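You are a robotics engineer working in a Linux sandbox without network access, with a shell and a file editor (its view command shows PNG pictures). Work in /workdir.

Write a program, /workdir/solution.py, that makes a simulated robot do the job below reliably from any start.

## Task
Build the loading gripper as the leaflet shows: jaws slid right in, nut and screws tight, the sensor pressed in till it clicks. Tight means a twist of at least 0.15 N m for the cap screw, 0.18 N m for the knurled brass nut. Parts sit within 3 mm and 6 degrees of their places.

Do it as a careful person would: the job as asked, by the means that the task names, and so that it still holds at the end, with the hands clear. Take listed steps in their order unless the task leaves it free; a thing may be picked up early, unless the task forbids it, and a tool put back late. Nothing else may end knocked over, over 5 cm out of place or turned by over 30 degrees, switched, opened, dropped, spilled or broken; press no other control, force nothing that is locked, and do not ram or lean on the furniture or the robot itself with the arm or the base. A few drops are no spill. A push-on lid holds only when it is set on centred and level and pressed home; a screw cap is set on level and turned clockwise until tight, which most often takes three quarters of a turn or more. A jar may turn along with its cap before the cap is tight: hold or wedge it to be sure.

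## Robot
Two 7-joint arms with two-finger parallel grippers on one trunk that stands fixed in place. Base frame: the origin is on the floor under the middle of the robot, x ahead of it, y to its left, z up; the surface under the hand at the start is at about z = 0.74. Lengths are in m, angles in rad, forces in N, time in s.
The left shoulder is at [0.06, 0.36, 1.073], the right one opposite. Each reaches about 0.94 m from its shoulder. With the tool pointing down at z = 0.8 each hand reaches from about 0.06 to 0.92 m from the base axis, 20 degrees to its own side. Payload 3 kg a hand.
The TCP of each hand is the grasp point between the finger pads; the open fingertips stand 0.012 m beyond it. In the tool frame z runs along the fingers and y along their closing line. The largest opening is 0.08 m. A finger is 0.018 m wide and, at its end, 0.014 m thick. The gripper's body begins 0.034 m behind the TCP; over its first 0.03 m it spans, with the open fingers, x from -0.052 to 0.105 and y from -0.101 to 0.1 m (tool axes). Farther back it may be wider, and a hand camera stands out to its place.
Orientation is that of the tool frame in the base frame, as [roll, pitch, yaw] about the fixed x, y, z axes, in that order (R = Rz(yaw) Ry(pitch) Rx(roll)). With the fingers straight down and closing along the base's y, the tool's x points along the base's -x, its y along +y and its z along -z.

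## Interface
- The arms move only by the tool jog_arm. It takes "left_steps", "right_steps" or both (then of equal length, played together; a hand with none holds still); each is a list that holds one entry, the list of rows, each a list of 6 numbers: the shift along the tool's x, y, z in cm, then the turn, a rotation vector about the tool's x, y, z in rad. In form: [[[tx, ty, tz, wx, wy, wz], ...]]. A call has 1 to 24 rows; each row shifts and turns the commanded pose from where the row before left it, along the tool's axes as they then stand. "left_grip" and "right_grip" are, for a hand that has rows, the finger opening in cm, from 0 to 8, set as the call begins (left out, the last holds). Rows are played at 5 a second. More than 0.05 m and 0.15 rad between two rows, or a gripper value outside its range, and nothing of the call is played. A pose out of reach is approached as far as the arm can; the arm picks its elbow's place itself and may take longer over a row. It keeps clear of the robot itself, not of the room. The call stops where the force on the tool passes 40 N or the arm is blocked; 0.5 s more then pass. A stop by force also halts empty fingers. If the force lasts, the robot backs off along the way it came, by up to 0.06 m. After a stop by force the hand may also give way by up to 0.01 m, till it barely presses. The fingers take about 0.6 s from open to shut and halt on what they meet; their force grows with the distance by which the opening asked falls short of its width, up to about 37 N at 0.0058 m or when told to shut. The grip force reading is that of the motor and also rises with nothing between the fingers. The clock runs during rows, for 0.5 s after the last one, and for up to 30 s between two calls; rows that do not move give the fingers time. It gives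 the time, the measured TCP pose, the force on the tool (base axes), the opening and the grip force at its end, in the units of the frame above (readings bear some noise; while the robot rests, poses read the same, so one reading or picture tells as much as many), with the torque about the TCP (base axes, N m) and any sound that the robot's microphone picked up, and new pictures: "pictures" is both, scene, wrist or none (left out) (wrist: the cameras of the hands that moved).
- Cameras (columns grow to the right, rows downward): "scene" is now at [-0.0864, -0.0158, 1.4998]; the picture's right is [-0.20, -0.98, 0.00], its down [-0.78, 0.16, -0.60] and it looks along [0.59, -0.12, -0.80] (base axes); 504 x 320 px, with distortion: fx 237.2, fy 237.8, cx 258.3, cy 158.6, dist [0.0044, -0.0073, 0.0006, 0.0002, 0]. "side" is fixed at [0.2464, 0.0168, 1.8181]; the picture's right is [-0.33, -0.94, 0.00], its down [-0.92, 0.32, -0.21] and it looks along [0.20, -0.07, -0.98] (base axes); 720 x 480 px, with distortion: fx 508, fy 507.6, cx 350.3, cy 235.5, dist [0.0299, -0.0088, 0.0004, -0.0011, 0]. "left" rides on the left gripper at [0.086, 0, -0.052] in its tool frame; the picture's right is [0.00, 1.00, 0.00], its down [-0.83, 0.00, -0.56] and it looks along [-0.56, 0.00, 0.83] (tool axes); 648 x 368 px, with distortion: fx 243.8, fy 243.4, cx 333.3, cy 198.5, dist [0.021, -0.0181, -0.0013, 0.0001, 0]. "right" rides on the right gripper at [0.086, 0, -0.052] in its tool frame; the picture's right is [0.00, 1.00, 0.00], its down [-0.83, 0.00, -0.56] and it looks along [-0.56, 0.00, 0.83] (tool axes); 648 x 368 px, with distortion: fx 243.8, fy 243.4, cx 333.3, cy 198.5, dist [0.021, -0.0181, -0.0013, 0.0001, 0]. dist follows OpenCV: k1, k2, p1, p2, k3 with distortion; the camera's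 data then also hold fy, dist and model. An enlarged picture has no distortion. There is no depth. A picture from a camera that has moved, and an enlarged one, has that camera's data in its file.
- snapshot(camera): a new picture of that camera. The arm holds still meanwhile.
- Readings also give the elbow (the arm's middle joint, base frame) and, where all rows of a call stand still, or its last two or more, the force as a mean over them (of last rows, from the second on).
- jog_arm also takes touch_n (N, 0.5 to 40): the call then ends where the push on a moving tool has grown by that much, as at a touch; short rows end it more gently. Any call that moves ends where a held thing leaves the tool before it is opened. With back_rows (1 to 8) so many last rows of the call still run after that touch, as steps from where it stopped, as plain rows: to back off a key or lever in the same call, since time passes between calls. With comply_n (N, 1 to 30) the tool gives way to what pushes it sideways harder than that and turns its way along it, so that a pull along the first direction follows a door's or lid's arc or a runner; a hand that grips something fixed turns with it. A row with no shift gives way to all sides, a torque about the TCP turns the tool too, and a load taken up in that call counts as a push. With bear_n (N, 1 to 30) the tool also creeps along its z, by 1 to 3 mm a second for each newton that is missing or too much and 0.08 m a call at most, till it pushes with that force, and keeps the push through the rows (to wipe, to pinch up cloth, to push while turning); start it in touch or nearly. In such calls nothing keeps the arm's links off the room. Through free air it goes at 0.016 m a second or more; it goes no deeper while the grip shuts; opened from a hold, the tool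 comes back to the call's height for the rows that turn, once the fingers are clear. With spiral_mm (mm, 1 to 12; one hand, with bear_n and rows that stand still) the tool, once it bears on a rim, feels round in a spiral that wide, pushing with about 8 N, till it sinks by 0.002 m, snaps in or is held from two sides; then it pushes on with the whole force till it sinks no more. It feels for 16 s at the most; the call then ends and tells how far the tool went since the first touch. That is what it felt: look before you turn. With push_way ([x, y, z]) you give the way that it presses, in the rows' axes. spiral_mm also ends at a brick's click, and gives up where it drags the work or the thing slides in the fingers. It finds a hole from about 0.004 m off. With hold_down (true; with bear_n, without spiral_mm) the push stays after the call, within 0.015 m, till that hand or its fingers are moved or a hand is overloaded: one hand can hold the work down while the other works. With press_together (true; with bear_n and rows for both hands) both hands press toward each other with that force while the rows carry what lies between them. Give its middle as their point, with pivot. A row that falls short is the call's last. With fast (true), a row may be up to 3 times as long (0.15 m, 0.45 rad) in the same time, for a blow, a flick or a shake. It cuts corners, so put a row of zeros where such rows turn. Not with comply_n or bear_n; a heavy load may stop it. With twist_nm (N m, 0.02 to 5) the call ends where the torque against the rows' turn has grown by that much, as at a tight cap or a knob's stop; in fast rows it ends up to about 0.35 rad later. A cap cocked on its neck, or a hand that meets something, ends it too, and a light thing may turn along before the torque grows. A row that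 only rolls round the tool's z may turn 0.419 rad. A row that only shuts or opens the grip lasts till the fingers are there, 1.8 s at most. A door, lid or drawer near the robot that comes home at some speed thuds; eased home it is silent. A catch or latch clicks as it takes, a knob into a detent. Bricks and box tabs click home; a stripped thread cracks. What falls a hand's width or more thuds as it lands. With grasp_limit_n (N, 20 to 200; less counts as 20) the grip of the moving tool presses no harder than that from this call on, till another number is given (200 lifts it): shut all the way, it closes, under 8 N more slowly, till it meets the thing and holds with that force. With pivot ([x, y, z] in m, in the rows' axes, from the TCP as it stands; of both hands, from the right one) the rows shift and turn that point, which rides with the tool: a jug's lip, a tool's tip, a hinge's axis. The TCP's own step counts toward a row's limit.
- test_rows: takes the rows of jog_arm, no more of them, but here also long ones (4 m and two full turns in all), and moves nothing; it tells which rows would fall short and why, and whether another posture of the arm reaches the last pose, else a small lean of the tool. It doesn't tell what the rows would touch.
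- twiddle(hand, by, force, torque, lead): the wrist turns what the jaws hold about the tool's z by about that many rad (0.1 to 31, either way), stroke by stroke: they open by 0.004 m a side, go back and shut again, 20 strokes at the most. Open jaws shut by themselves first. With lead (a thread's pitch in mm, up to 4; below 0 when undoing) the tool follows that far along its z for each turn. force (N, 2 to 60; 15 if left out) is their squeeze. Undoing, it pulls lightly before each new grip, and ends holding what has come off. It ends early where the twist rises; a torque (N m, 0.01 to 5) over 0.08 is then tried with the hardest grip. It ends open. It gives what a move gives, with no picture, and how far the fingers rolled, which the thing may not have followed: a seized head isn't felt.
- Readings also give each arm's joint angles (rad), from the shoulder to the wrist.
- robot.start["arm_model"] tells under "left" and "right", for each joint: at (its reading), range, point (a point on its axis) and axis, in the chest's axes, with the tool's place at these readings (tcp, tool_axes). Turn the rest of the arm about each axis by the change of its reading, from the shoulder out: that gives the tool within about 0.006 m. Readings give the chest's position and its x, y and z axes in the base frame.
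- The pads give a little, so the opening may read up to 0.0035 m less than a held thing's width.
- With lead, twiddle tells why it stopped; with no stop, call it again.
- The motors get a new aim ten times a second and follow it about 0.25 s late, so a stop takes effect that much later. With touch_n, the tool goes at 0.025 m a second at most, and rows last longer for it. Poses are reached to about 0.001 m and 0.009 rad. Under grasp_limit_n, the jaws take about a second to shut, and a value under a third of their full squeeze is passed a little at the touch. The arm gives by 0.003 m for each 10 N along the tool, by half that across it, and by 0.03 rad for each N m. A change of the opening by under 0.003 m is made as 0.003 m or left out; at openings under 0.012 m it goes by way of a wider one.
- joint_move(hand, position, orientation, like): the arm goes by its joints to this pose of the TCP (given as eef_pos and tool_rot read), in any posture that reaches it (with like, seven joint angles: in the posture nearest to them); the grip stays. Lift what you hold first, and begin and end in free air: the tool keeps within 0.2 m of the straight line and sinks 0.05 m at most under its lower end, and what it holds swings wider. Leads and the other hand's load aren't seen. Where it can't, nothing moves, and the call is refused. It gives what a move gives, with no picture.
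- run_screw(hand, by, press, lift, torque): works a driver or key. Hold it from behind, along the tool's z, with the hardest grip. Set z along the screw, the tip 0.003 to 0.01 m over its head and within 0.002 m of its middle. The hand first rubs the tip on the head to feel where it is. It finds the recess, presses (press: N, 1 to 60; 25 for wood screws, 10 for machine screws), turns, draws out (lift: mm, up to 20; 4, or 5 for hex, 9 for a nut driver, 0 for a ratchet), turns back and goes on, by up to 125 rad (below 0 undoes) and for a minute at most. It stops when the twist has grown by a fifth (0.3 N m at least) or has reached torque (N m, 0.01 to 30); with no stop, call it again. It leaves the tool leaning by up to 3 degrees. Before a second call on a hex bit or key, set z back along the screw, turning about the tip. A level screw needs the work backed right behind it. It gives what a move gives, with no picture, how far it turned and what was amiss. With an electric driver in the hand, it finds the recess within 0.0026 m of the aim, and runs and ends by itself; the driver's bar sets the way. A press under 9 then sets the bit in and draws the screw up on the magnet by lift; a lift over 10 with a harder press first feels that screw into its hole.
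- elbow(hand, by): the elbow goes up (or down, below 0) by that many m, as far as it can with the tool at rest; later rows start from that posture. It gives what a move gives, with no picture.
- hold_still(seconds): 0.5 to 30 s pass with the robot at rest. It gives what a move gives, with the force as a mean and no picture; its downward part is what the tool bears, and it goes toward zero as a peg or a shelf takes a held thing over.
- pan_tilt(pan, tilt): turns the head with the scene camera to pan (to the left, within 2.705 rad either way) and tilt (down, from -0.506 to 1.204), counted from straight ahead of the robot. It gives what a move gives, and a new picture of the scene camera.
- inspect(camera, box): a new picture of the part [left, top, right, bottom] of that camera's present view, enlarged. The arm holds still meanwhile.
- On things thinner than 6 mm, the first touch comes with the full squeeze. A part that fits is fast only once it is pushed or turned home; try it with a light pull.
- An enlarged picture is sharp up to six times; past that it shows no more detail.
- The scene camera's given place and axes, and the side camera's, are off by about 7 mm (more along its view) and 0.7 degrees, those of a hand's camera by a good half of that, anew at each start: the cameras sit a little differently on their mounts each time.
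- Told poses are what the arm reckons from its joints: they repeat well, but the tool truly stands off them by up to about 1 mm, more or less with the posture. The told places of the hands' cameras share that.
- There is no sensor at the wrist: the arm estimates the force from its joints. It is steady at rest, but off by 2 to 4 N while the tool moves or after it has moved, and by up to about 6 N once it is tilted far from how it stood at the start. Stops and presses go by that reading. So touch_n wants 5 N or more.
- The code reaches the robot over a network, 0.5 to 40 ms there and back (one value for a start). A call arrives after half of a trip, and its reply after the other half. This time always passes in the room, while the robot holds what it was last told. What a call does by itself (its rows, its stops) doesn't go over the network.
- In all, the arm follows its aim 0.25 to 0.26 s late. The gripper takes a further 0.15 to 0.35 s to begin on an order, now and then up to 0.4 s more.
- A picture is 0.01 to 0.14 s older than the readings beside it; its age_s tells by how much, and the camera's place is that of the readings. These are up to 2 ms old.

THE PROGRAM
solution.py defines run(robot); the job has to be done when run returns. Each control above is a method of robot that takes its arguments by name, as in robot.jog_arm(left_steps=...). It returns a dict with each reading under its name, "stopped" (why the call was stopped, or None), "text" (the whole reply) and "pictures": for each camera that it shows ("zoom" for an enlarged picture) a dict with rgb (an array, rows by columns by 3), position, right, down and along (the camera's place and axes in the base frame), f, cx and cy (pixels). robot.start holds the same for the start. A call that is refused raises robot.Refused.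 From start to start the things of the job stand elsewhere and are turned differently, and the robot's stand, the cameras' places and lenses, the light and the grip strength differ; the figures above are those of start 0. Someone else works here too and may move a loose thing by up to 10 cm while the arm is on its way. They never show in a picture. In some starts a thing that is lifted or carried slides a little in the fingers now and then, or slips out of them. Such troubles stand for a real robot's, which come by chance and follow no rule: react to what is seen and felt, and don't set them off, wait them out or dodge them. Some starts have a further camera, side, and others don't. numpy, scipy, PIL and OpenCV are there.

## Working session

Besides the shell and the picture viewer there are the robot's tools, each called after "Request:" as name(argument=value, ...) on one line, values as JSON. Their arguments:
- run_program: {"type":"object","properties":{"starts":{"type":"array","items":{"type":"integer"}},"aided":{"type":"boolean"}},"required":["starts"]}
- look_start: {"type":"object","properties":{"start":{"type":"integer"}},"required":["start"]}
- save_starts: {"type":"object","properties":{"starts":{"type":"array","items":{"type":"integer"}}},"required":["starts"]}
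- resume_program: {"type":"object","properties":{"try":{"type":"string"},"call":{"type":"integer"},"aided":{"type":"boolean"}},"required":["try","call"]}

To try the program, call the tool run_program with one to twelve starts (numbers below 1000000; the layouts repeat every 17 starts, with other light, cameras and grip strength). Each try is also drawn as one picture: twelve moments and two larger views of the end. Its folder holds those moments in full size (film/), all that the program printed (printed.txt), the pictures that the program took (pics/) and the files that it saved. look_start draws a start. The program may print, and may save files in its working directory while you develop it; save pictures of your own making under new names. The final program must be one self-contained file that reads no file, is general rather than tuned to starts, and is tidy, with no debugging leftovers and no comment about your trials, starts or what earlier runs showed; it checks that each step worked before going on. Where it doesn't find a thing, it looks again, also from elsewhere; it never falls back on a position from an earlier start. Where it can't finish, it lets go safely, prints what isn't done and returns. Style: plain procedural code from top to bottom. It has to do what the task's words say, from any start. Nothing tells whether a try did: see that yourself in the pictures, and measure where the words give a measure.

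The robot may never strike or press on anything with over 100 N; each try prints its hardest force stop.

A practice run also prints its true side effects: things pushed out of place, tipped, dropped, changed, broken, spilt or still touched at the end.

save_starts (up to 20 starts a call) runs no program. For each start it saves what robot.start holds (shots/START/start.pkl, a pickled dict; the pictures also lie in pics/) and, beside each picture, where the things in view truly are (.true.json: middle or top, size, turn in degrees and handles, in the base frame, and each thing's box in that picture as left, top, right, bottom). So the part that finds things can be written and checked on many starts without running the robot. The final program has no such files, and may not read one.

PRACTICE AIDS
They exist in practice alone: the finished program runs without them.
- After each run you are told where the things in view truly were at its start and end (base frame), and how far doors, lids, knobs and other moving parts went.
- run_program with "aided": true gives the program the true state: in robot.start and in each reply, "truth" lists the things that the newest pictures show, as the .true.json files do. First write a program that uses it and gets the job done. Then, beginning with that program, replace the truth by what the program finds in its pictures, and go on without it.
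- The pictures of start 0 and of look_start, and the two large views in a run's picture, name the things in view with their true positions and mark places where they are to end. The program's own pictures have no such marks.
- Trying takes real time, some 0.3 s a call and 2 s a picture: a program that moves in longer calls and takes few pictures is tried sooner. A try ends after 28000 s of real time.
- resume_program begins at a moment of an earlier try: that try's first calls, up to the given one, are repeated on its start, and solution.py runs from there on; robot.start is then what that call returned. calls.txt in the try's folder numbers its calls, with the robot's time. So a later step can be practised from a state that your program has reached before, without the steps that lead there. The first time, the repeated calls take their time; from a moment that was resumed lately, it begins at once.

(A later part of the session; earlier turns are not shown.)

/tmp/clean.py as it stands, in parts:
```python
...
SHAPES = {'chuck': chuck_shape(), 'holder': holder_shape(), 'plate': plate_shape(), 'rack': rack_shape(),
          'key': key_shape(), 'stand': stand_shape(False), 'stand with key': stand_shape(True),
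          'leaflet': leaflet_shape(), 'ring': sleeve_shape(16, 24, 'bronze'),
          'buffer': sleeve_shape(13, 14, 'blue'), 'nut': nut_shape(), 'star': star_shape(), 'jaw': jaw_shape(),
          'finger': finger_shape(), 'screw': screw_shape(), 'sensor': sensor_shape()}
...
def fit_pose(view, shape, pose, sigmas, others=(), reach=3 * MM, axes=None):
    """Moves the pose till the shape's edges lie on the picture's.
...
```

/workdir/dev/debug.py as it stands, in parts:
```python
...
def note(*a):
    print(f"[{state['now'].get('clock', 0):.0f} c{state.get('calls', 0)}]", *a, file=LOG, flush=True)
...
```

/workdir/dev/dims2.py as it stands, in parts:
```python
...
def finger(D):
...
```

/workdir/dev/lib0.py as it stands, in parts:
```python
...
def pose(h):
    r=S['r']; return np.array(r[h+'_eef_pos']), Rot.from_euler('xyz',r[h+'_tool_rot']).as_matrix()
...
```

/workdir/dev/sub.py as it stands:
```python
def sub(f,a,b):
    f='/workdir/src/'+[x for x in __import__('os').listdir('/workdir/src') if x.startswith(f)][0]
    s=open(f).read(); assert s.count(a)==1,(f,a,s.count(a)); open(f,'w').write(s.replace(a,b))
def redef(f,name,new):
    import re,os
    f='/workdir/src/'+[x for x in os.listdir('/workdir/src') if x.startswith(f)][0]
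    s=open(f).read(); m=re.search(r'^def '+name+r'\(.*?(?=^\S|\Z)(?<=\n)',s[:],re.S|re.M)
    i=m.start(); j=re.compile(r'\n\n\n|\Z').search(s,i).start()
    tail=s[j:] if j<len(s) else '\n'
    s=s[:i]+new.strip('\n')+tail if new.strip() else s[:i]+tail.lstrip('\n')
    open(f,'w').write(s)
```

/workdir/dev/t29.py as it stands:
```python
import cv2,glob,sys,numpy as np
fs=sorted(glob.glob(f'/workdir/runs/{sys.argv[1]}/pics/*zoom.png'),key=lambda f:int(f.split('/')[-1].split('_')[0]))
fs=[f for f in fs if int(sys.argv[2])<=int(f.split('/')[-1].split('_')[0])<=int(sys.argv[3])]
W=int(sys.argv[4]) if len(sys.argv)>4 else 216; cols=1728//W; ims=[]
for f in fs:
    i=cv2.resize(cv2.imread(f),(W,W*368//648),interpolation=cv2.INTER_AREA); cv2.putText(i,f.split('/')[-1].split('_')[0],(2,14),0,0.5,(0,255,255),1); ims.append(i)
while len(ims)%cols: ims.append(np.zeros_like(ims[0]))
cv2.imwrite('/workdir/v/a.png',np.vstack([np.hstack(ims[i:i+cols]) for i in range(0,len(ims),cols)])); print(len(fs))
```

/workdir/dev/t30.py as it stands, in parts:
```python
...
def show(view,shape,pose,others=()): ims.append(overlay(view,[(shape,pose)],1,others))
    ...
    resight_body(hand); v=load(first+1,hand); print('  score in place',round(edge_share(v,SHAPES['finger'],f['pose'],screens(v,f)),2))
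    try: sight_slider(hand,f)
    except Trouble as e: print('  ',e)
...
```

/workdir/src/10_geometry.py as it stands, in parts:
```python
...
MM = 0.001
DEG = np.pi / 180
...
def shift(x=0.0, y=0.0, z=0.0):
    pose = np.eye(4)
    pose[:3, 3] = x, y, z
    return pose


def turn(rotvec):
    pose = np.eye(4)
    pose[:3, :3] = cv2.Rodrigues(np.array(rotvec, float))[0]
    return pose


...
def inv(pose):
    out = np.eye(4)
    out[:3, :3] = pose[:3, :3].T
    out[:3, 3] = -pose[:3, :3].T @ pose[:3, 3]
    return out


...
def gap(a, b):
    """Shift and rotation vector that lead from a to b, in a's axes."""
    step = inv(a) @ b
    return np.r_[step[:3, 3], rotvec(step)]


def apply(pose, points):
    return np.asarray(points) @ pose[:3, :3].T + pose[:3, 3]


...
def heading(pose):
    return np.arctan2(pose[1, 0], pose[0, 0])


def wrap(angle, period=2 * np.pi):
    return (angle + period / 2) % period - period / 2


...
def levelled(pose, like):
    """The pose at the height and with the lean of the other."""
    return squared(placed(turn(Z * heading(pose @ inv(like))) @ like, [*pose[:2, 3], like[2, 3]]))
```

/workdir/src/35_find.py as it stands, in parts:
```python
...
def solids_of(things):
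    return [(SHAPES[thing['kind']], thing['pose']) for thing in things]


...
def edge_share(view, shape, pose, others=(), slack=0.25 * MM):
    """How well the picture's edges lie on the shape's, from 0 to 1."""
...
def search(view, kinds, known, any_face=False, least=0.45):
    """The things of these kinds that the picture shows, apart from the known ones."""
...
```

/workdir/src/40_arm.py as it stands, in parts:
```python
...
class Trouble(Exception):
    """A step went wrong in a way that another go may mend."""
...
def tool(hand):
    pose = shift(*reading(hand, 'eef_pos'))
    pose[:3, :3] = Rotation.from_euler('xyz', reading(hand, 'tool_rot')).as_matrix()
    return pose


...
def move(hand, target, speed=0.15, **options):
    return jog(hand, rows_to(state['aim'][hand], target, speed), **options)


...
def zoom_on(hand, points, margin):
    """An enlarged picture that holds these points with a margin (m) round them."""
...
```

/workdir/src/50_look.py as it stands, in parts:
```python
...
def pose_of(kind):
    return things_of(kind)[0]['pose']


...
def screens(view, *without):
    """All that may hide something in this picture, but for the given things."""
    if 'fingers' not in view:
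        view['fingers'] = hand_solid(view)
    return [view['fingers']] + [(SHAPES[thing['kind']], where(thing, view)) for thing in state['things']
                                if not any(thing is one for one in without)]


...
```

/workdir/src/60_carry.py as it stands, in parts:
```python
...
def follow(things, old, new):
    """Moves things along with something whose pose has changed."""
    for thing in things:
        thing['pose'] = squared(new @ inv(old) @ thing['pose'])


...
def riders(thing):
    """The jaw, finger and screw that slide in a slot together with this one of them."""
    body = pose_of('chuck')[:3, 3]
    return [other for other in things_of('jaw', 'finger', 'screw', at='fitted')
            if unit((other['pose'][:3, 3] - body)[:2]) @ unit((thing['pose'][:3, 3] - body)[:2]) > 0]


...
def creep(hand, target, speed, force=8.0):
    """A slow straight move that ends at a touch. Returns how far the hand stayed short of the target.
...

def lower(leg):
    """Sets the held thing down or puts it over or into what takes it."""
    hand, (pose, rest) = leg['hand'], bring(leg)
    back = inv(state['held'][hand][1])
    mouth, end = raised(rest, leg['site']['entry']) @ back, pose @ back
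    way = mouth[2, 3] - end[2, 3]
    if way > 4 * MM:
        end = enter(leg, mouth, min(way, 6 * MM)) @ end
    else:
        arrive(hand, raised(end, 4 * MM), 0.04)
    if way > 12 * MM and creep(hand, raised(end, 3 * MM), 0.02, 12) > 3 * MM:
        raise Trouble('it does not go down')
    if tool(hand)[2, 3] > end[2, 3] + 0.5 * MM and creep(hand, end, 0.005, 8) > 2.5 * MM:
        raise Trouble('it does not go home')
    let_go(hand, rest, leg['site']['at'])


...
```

View /workdir/v/a.png

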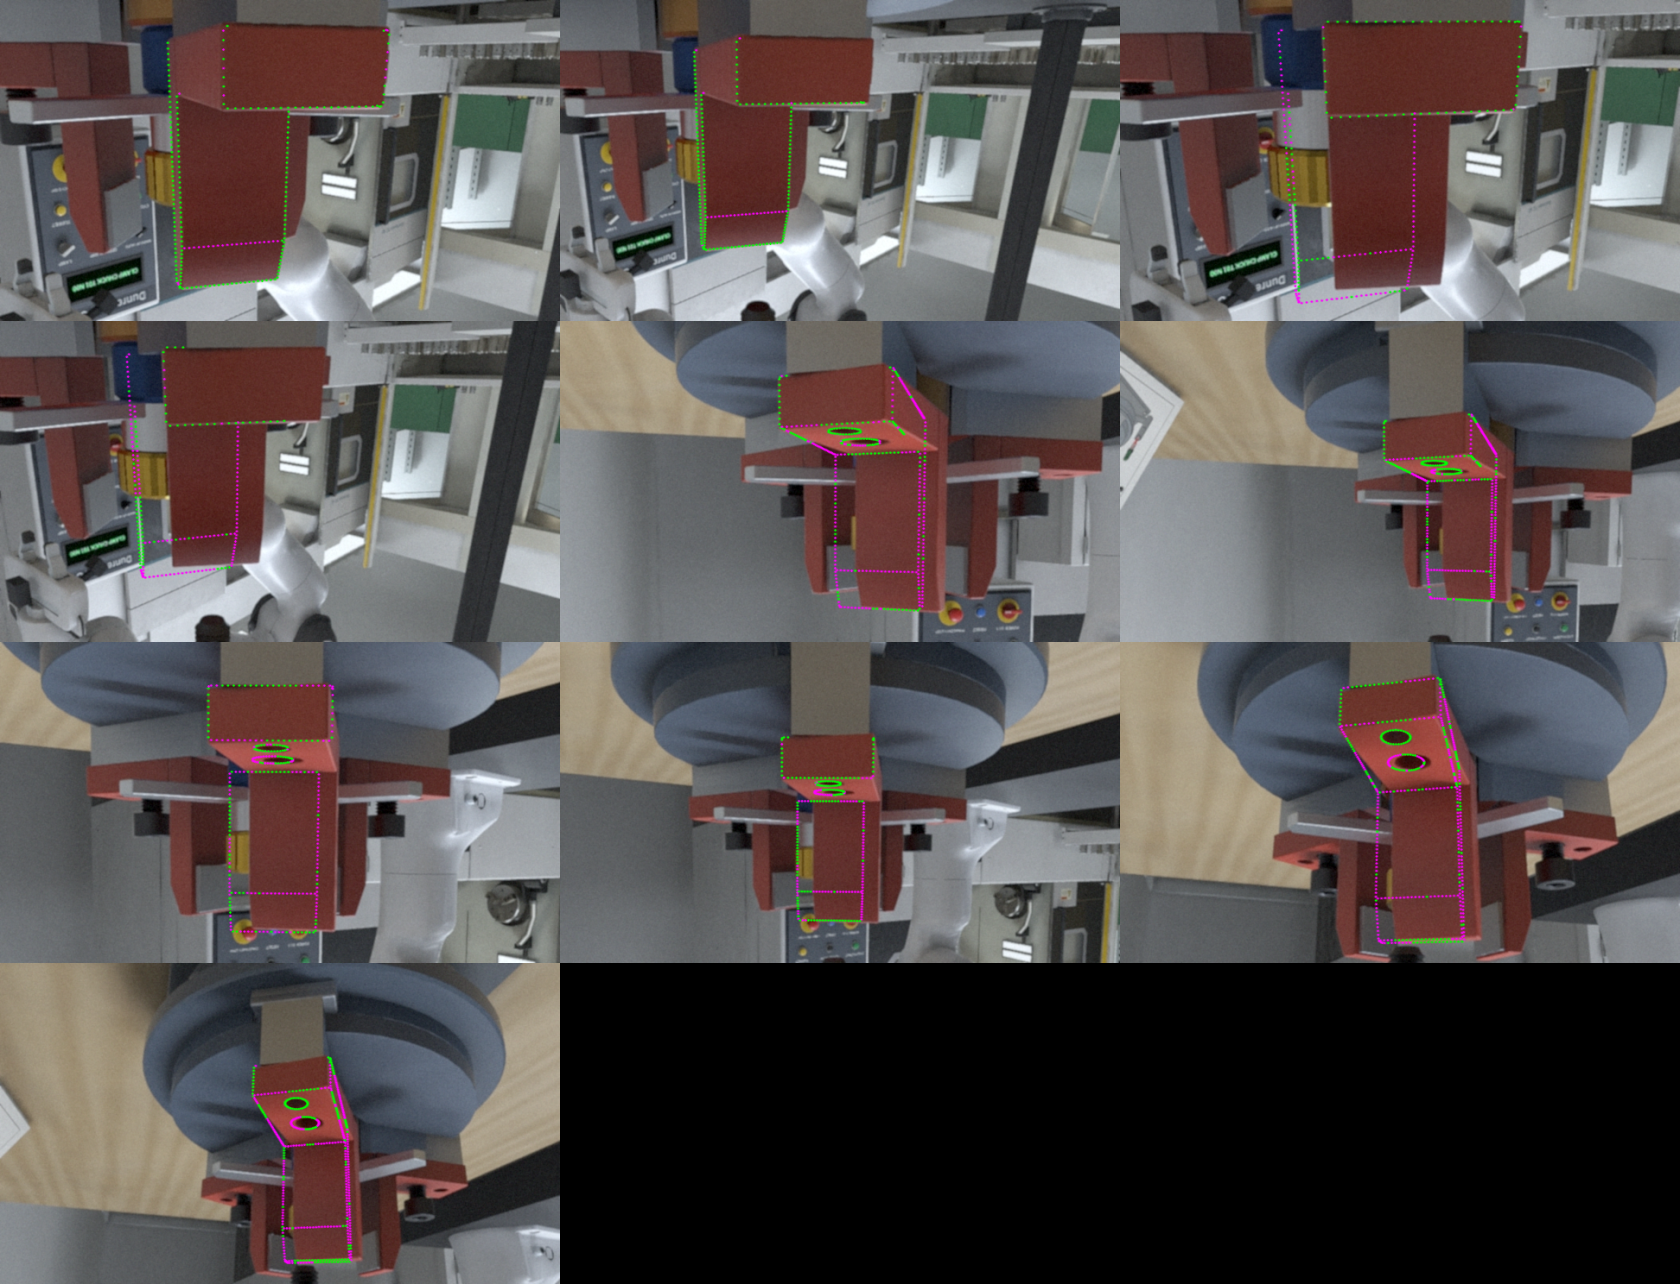

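```bash
cd /workdir; cat > dev/t31.py <<'EOF'
import glob,re,collections
st=collections.defaultdict(list)
for f in sorted(glob.glob('/workdir/runs/04*_start*/log.txt')+glob.glob('/workdir/runs/05*_start*/log.txt')):
    L=open(f).read().splitlines()
    for i,l in enumerate(L):
        m=re.search(r'plan screw (\w+) to fitted ([\d.]+).*tilts \[(\d+), (\d+)\]',l)
        if m:
            seg=[]
            for k in L[i+1:]:
                if 'CHECKPOINT' in k or 'plan ' in k or 'TROUBLE' in k: seg.append(k); break
                seg.append(k)
            sl=[k for k in seg if 'slider' in k]
            if not sl: continue
            sp=any('spiral' in k for k in seg); tr='TROUBLE' in seg[-1]
            v=[float(x) for x in re.search(r'finger \[(.*?)\]',sl[-1])[1].split()]
            st[int(m[4])//10*10].append((sp,tr,v[0],v[1],v[5]))
            if sp or tr or abs(v[5])>30: print(f[14:28],m[4],sl[-1][:90],'|',[k[-60:] for k in seg if 'spiral' in k or 'TROUBLE' in k])
import numpy as np
for k in sorted(st): a=np.array(st[k]); print(k,len(a),'spiral',a[:,0].sum(),'trouble',a[:,1].sum(),'mean',a[:,2:].mean(0).round(2),'sd',a[:,2:].std(0).round(2))
EOF
python3 dev/t31.py
```

```text
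040_start12/lo 37 [660 c395]   slider finger [-0.348 -0.696 -0.646 -0.581 -0.135 -7.874] 0.78 | ['[660 c396] TROUBLE the screw has slid in the fingers']
041_start19/lo 30 [833 c495]   slider finger [-1.3   -0.043 -0.525 -3.426  0.154 -0.458] 0.81 | ['[833 c496] TROUBLE the screw has slid in the fingers']
0 14 spiral 0.0 trouble 0.0 mean [ 0.51 -0.11 -4.47] sd [0.4  0.22 3.45]
30 18 spiral 0.0 trouble 2.0 mean [-0.58 -0.07 -2.83] sd [0.59 0.3  5.  ]
40 9 spiral 0.0 trouble 0.0 mean [-1.09 -0.2  -2.  ] sd [0.39 0.21 6.35]
50 3 spiral 0.0 trouble 0.0 mean [-1.69  0.23 -1.93] sd [0.18 0.1  0.54]
60 62 spiral 0.0 trouble 0.0 mean [-0.71 -0.03 -0.4 ] sd [0.66 0.28 5.84]
70 9 spiral 0.0 trouble 0.0 mean [-0.72 -0.03 -0.35] sd [0.69 0.12 5.16]
```

```bash
cd /workdir; python3 dev/t29.py 051_start68 515 529 576
```

```text
6
```

View /workdir/v/a.png

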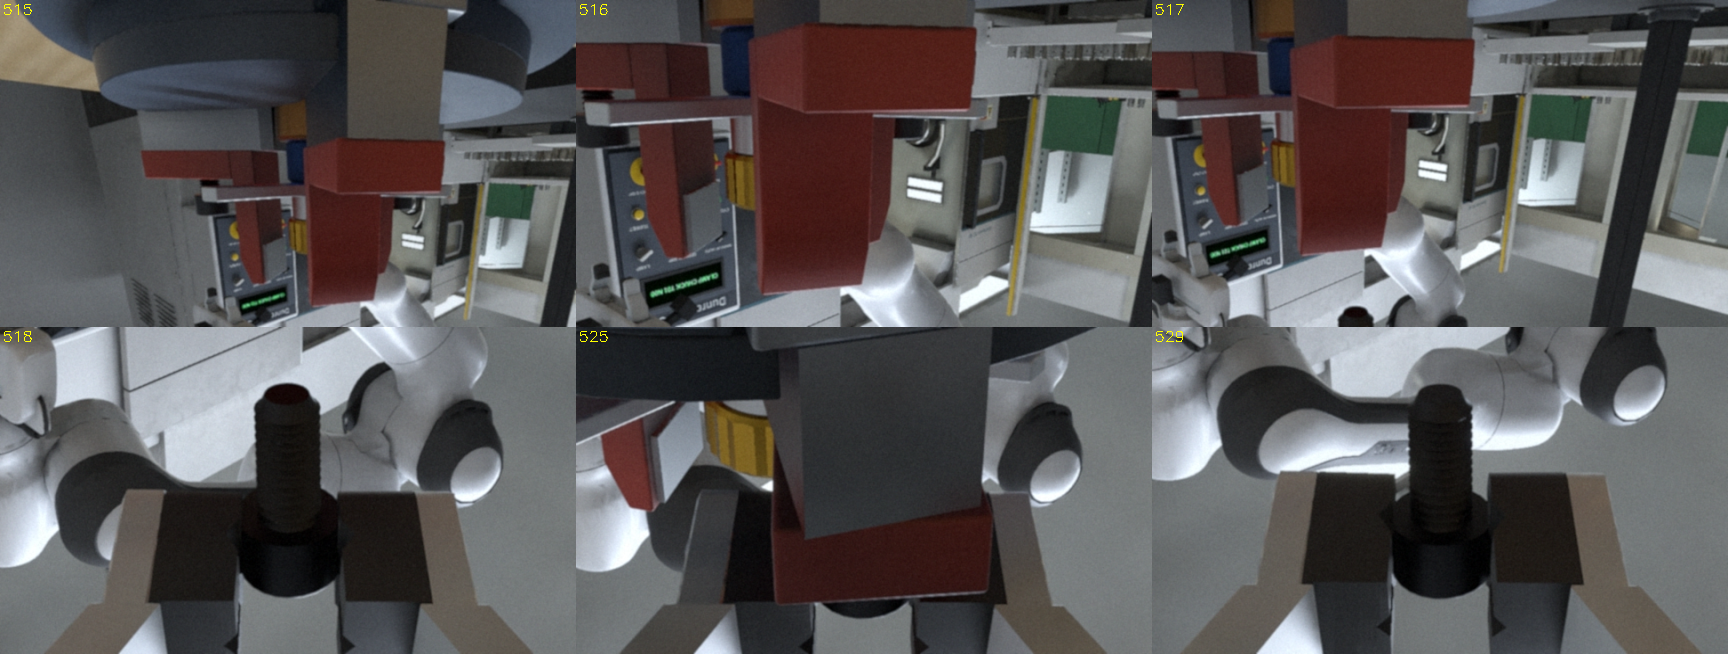

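```bash
cd /workdir; cp -r src old/src_051; cat > /tmp/e.py <<'EOF'
exec(open('dev/sub.py').read())
redef('60','sight_slider','''
def swivel(angle):
    """A finger's turn about its pin, in its own axes."""
    return shift(13 * MM) @ turn(Z * angle) @ shift(-13 * MM)


def sight_slider(hand, thing):
    """Measures a jaw, or the finger on it, wherever along its slot it stands; its riders follow. Returns its pose."""
    group, shape, old = riders(thing), SHAPES[thing['kind']], thing['pose']
    unscrewed = thing['kind'] == 'finger' and len(group) == 2
    for slides, angles in (([0], []), (range(-12, 25, 3), range(-30, 31, 4) if unscrewed else [])):
        view = zoom_on(hand, np.vstack([apply(old @ shift(x * MM), shape['corners']) for x in slides]), 5 * MM)
        tried = []
        for x, angle in [(x, 0) for x in slides] + [(x, angle) for x in (-2, 1, 4) for angle in angles]:
            start = old @ shift(x * MM) @ swivel(angle * DEG)
            others = screens(view, *group) + [(other, start @ inv(old) @ at) for other, at in solids_of(group) if at is not old]
            seen = fit_pose(view, shape, start, [1 * MM, 1 * MM, 0.3 * MM, 0.002, 0.002, 0.02], others, 2 * MM)[0]
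            tried.append((edge_share(view, shape, seen, others) - 0.05 * bool(angle), seen))
        score, seen = max(tried, key=lambda pair: pair[0])
        note('  slider', thing['kind'], gap(old, seen) / MM, round(score, 2))
        show(view, shape, seen, others)
        if score > 0.7 and np.linalg.norm(gap(old, seen)[:3]) < 2 * MM:
            break
    if score < 0.4:
        raise Trouble(f'the {thing["kind"]} is not to be seen in its place')
    follow(group, old, levelled(seen, old))
    return seen
''')
sub('60','''def lower(leg):
    """Sets the held thing down or puts it over or into what takes it."""
''','''def straighten(hand, finger):
    """With the held screw's tip in its hole, leads a finger that has swivelled on its pin back over the thread. Returns that move."""
    old = finger['pose']
    angle = wrap(heading(inv(old) @ pose_of('chuck')), 120 * DEG)
    note('  swivel', angle / DEG)
    if abs(angle) < 2.5 * DEG:
        return np.eye(4)
    start = tool(hand)
    for part in (0.25, 0.5, 0.75, 1):
        change = old @ swivel(part * angle) @ inv(old)
        creep(hand, change @ start, 0.004)
    follow(riders(finger), old, change @ old)
    return change


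def lower(leg):
    """Sets the held thing down or puts it over or into what takes it."""
''')
sub('60','''    if way > 12 * MM and creep(''','''    if leg['site']['on']['kind'] == 'finger':
        change = straighten(hand, leg['site']['on'])
        end, rest = change @ end, change @ rest
    if way > 12 * MM and creep(''')
EOF
python3 /tmp/e.py; python3 dev/t30.py 515:right 532:right 583:right 636:right 696:right; cat dev/e48.py; grep -n "CHECKPOINT the fingers" runs/052*/log.txt
```

```text
515 tilt 75 camera down -20
  ray down 3
  body [ 1.814  0.3    0.239  0.    -0.     3.038] 0.87
  score in place 0.41
  slider finger [-2.459 -0.853 -0.336  0.568 -1.672 13.189] 0.79
  slider finger [-3.386 -0.854 -0.233  0.805  1.577 19.967] 0.78
532 tilt 75 camera down -20
  ray down 1
  body [ 1.686  0.129  0.182  0.    -0.     2.473] 0.85
  score in place 0.26
  slider finger [ 1.361  1.146 -0.498  1.636  0.421 15.638] 0.47
  slider finger [ -1.536  -3.123  -0.318   1.18   -2.009 187.86 ] 0.74
583 tilt 60 camera down -5
  ray down 14
  body [ 1.556 -0.154  0.14  -0.    -0.     0.907] 0.89
  score in place 0.28
  slider finger [-1.404 -0.08  -0.375  0.395 -1.555 18.916] 0.33
  slider finger [ -0.705  -2.396  -0.304   2.134  -1.782 172.601] 0.71
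636 tilt 60 camera down -5
  ray down 14
  body [ 1.572  0.035  0.036 -0.    -0.     1.42 ] 0.89
  score in place 0.32
  slider finger [ 0.393 -0.268 -0.176  0.577 -0.5   35.55 ] 0.42
  slider finger [ -0.608  -2.47   -0.297   0.569  -0.413 178.451] 0.67
696 tilt 38 camera down 18
  ray down 30
  body [ 1.542  0.015  0.264 -0.    -0.    -1.249] 0.88
  score in place 0.2
  slider finger [ 0.396 -0.315 -0.448  0.349 -0.649 22.178] 0.3
  slider finger [  0.561  -2.003  -0.383   0.522  -1.382 143.638] 0.72

def truth_of(name):
    s = state['robot'].snapshot(camera='left' if not is_parked('left') else 'right')
    return [(t['centre'], t.get('turn'), {k: v for k, v in t.items() if k not in ('centre', 'box', 'name', 'size')}) for t in s.get('truth', []) if name in t['name']]
def run(robot):
    resume(robot, '/workdir/runs/041_start14/the_nut.pkl'); state['calls'] = 349
    nut = things_of('nut')[0]
    poses = [shift(*nut['pose'][:2, 3], nut['pose'][2, 3] + 13.5 * MM) @ spin @ DOWN for spin in SPINS]
    hand, pose = go_over(easiest(poses, 26.6 * MM, nut), 0.05)
    resight_body(hand)
    arrive(hand, turn_to_middle(hand, apply(pose_of('chuck'), Z * (NUT_HOME + 13.5 + 15) * MM)), 0.04, opening=0.038)
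    arrive(hand, turn_to_middle(hand, apply(pose_of('chuck'), Z * (NUT_HOME + 13.5) * MM)), 0.02)
    for a in (-0.06, -0.06, 0.06, 0.06, 0.06, -0.06): 
        jog(hand, rolls(a, 0.03)); note('free', a, reading(hand, 'torque'))
    note(truth_of('nut'), truth_of('star'))
    grip(hand, 0); note('grip', reading(hand, 'grip_force'), reading(hand, 'torque'))
    for k in range(14):
        jog(hand, rolls(-0.03, 0.03)); note('undo', k, round(heading(tool(hand)) / DEG, 1), reading(hand, 'torque'), [t[2] for t in truth_of('nut') + truth_of('star')])
    grip(hand, 0.038); note('open', reading(hand, 'torque'))
    grip(hand, 0); note('grip', reading(hand, 'grip_force'), reading(hand, 'torque'))
    for k in range(26):
        jog(hand, rolls(0.03, 0.03)); note('do', k, round(heading(tool(hand)) / DEG, 1), reading(hand, 'torque'), [t[2] for t in truth_of('nut') + truth_of('star')])
    grip(hand, 0.038); note('open', reading(hand, 'torque'))
runs/052_start63/log.txt:323:[878 c494] CHECKPOINT the fingers
runs/052_start64/log.txt:238:[593 c365] CHECKPOINT the fingers
runs/052_start66/log.txt:265:[692 c416] CHECKPOINT the fingers
runs/052_start68/log.txt:251:[628 c384] CHECKPOINT the fingers
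runs/052_start71/log.txt:253:[642 c392] CHECKPOINT the fingers
runs/052_start74/log.txt:308:[864 c480] CHECKPOINT the fingers
runs/052_start75/log.txt:272:[707 c426] CHECKPOINT the fingers
runs/052_start76/log.txt:288:[778 c447] CHECKPOINT the fingers
runs/052_start77/log.txt:272:[720 c415] CHECKPOINT the fingers
runs/052_start78/log.txt:240:[616 c372] CHECKPOINT the fingers
```

View /workdir/v/a.png

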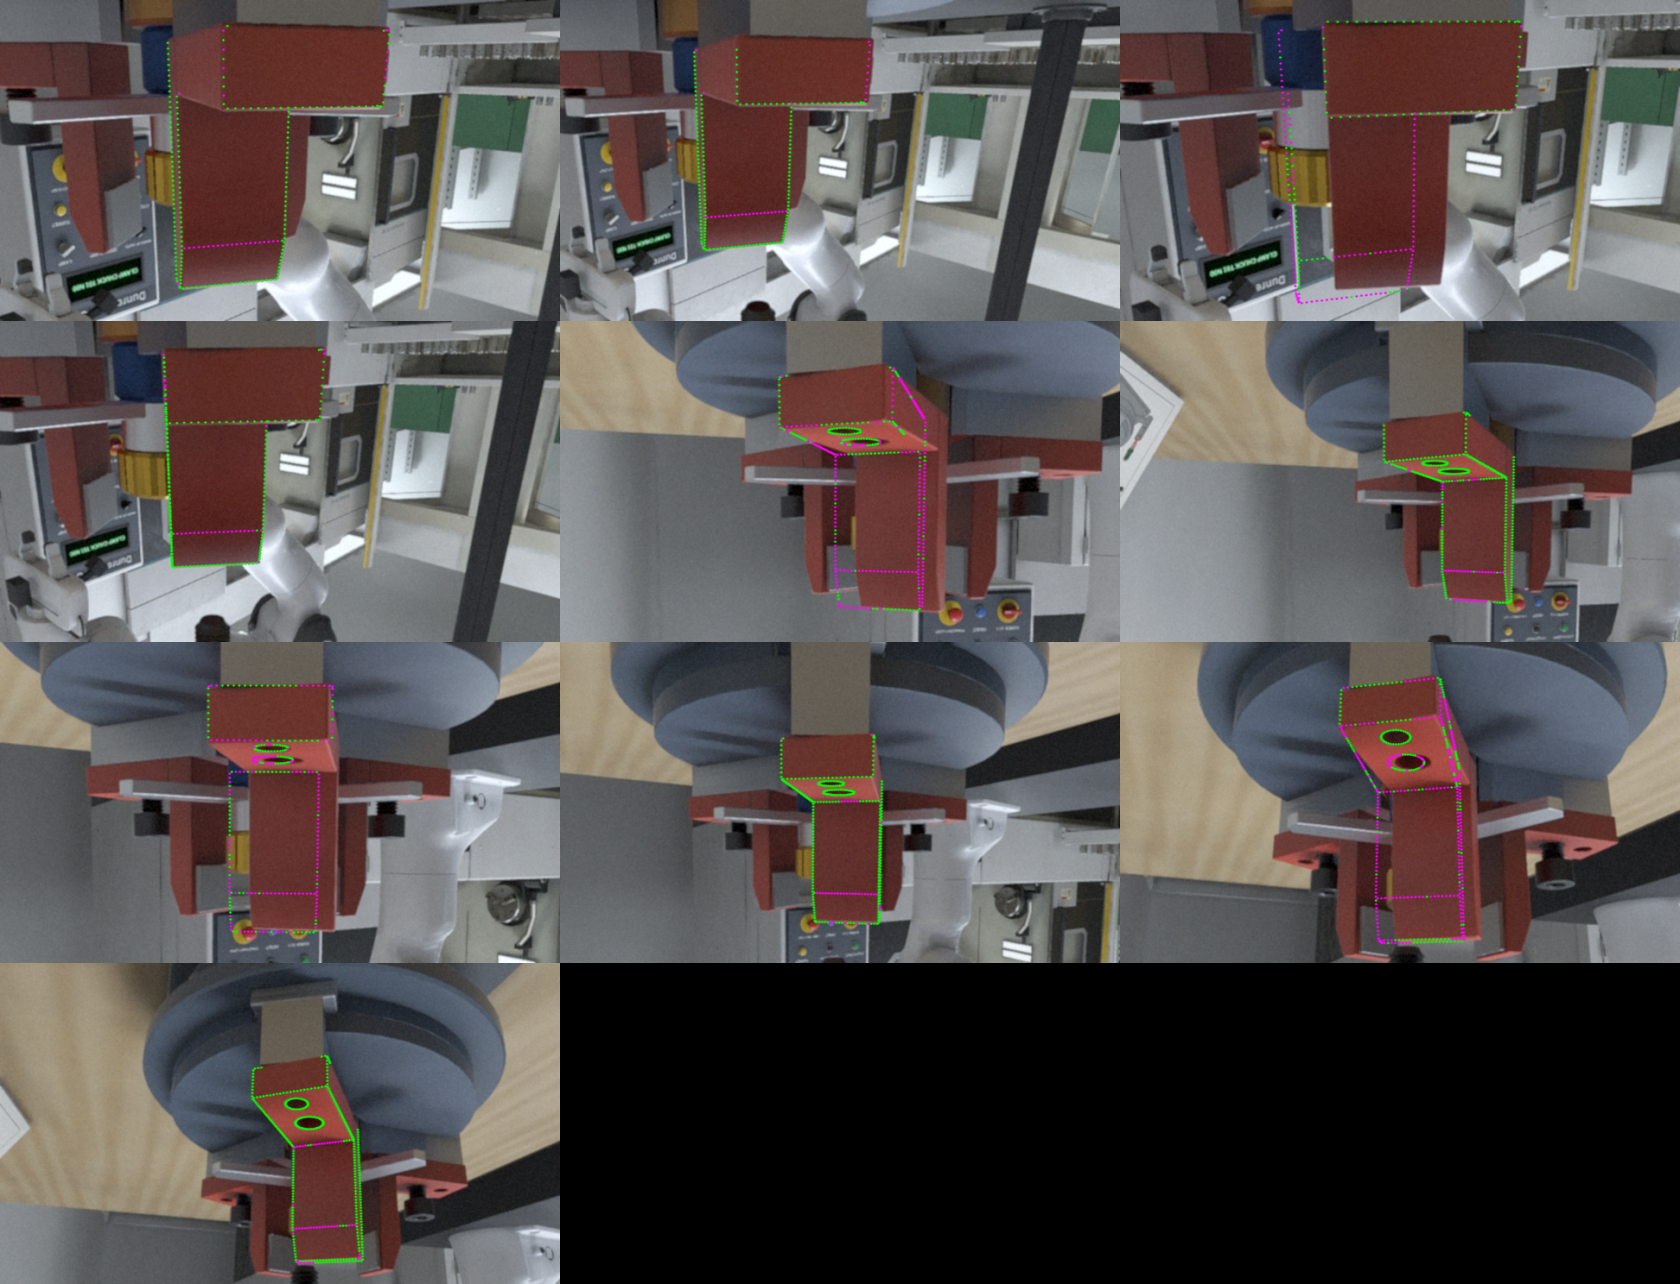

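```bash
cd /workdir && ls && ls runs | tail -15 && diff -r src old/src_051; free -m; ps aux | grep -c watch
```

```text
dev
old
pics
runs
shots
solution.py
src
start0
tools_tmp.py
v
051_start67
051_start68
051_start69
051_start70
051_start71
052_start63
052_start64
052_start66
052_start68
052_start71
052_start74
052_start75
052_start76
052_start77
052_start78
diff -r src/60_carry.py old/src_051/60_carry.py
112,116d111
< def swivel(angle):
<     """A finger's turn about its pin, in its own axes."""
<     return shift(13 * MM) @ turn(Z * angle) @ shift(-13 * MM)
< 
< 
120,121c115
<     unscrewed = thing['kind'] == 'finger' and len(group) == 2
<     for slides, angles in (([0], []), (range(-12, 25, 3), range(-30, 31, 4) if unscrewed else [])):
---
>     for slides in ([0], range(-12, 25, 3)):
124,125c118,119
<         for x, angle in [(x, 0) for x in slides] + [(x, angle) for x in (-2, 1, 4) for angle in angles]:
<             start = old @ shift(x * MM) @ swivel(angle * DEG)
---
>         for x in slides:
>             start = old @ shift(x * MM)
128c122
<             tried.append((edge_share(view, shape, seen, others) - 0.05 * bool(angle), seen))
---
>             tried.append((edge_share(view, shape, seen, others), seen))
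328,342d321
< def straighten(hand, finger):
<     """With the held screw's tip in its hole, leads a finger that has swivelled on its pin back over the thread. Returns that move."""
<     old = finger['pose']
<     angle = wrap(heading(inv(old) @ pose_of('chuck')), 120 * DEG)
<     note('  swivel', angle / DEG)
<     if abs(angle) < 2.5 * DEG:
<         return np.eye(4)
<     start = tool(hand)
<     for part in (0.25, 0.5, 0.75, 1):
<         change = old @ swivel(part * angle) @ inv(old)
<         creep(hand, change @ start, 0.004)
<     follow(riders(finger), old, change @ old)
<     return change
< 
< 
353,355d331
<     if leg['site']['on']['kind'] == 'finger':
<         change = straighten(hand, leg['site']['on'])
<         end, rest = change @ end, change @ rest
               total        used        free      shared  buff/cache   available
Mem:            3984         405        3163          13         689        3578
Swap:              0           0           0
3
```

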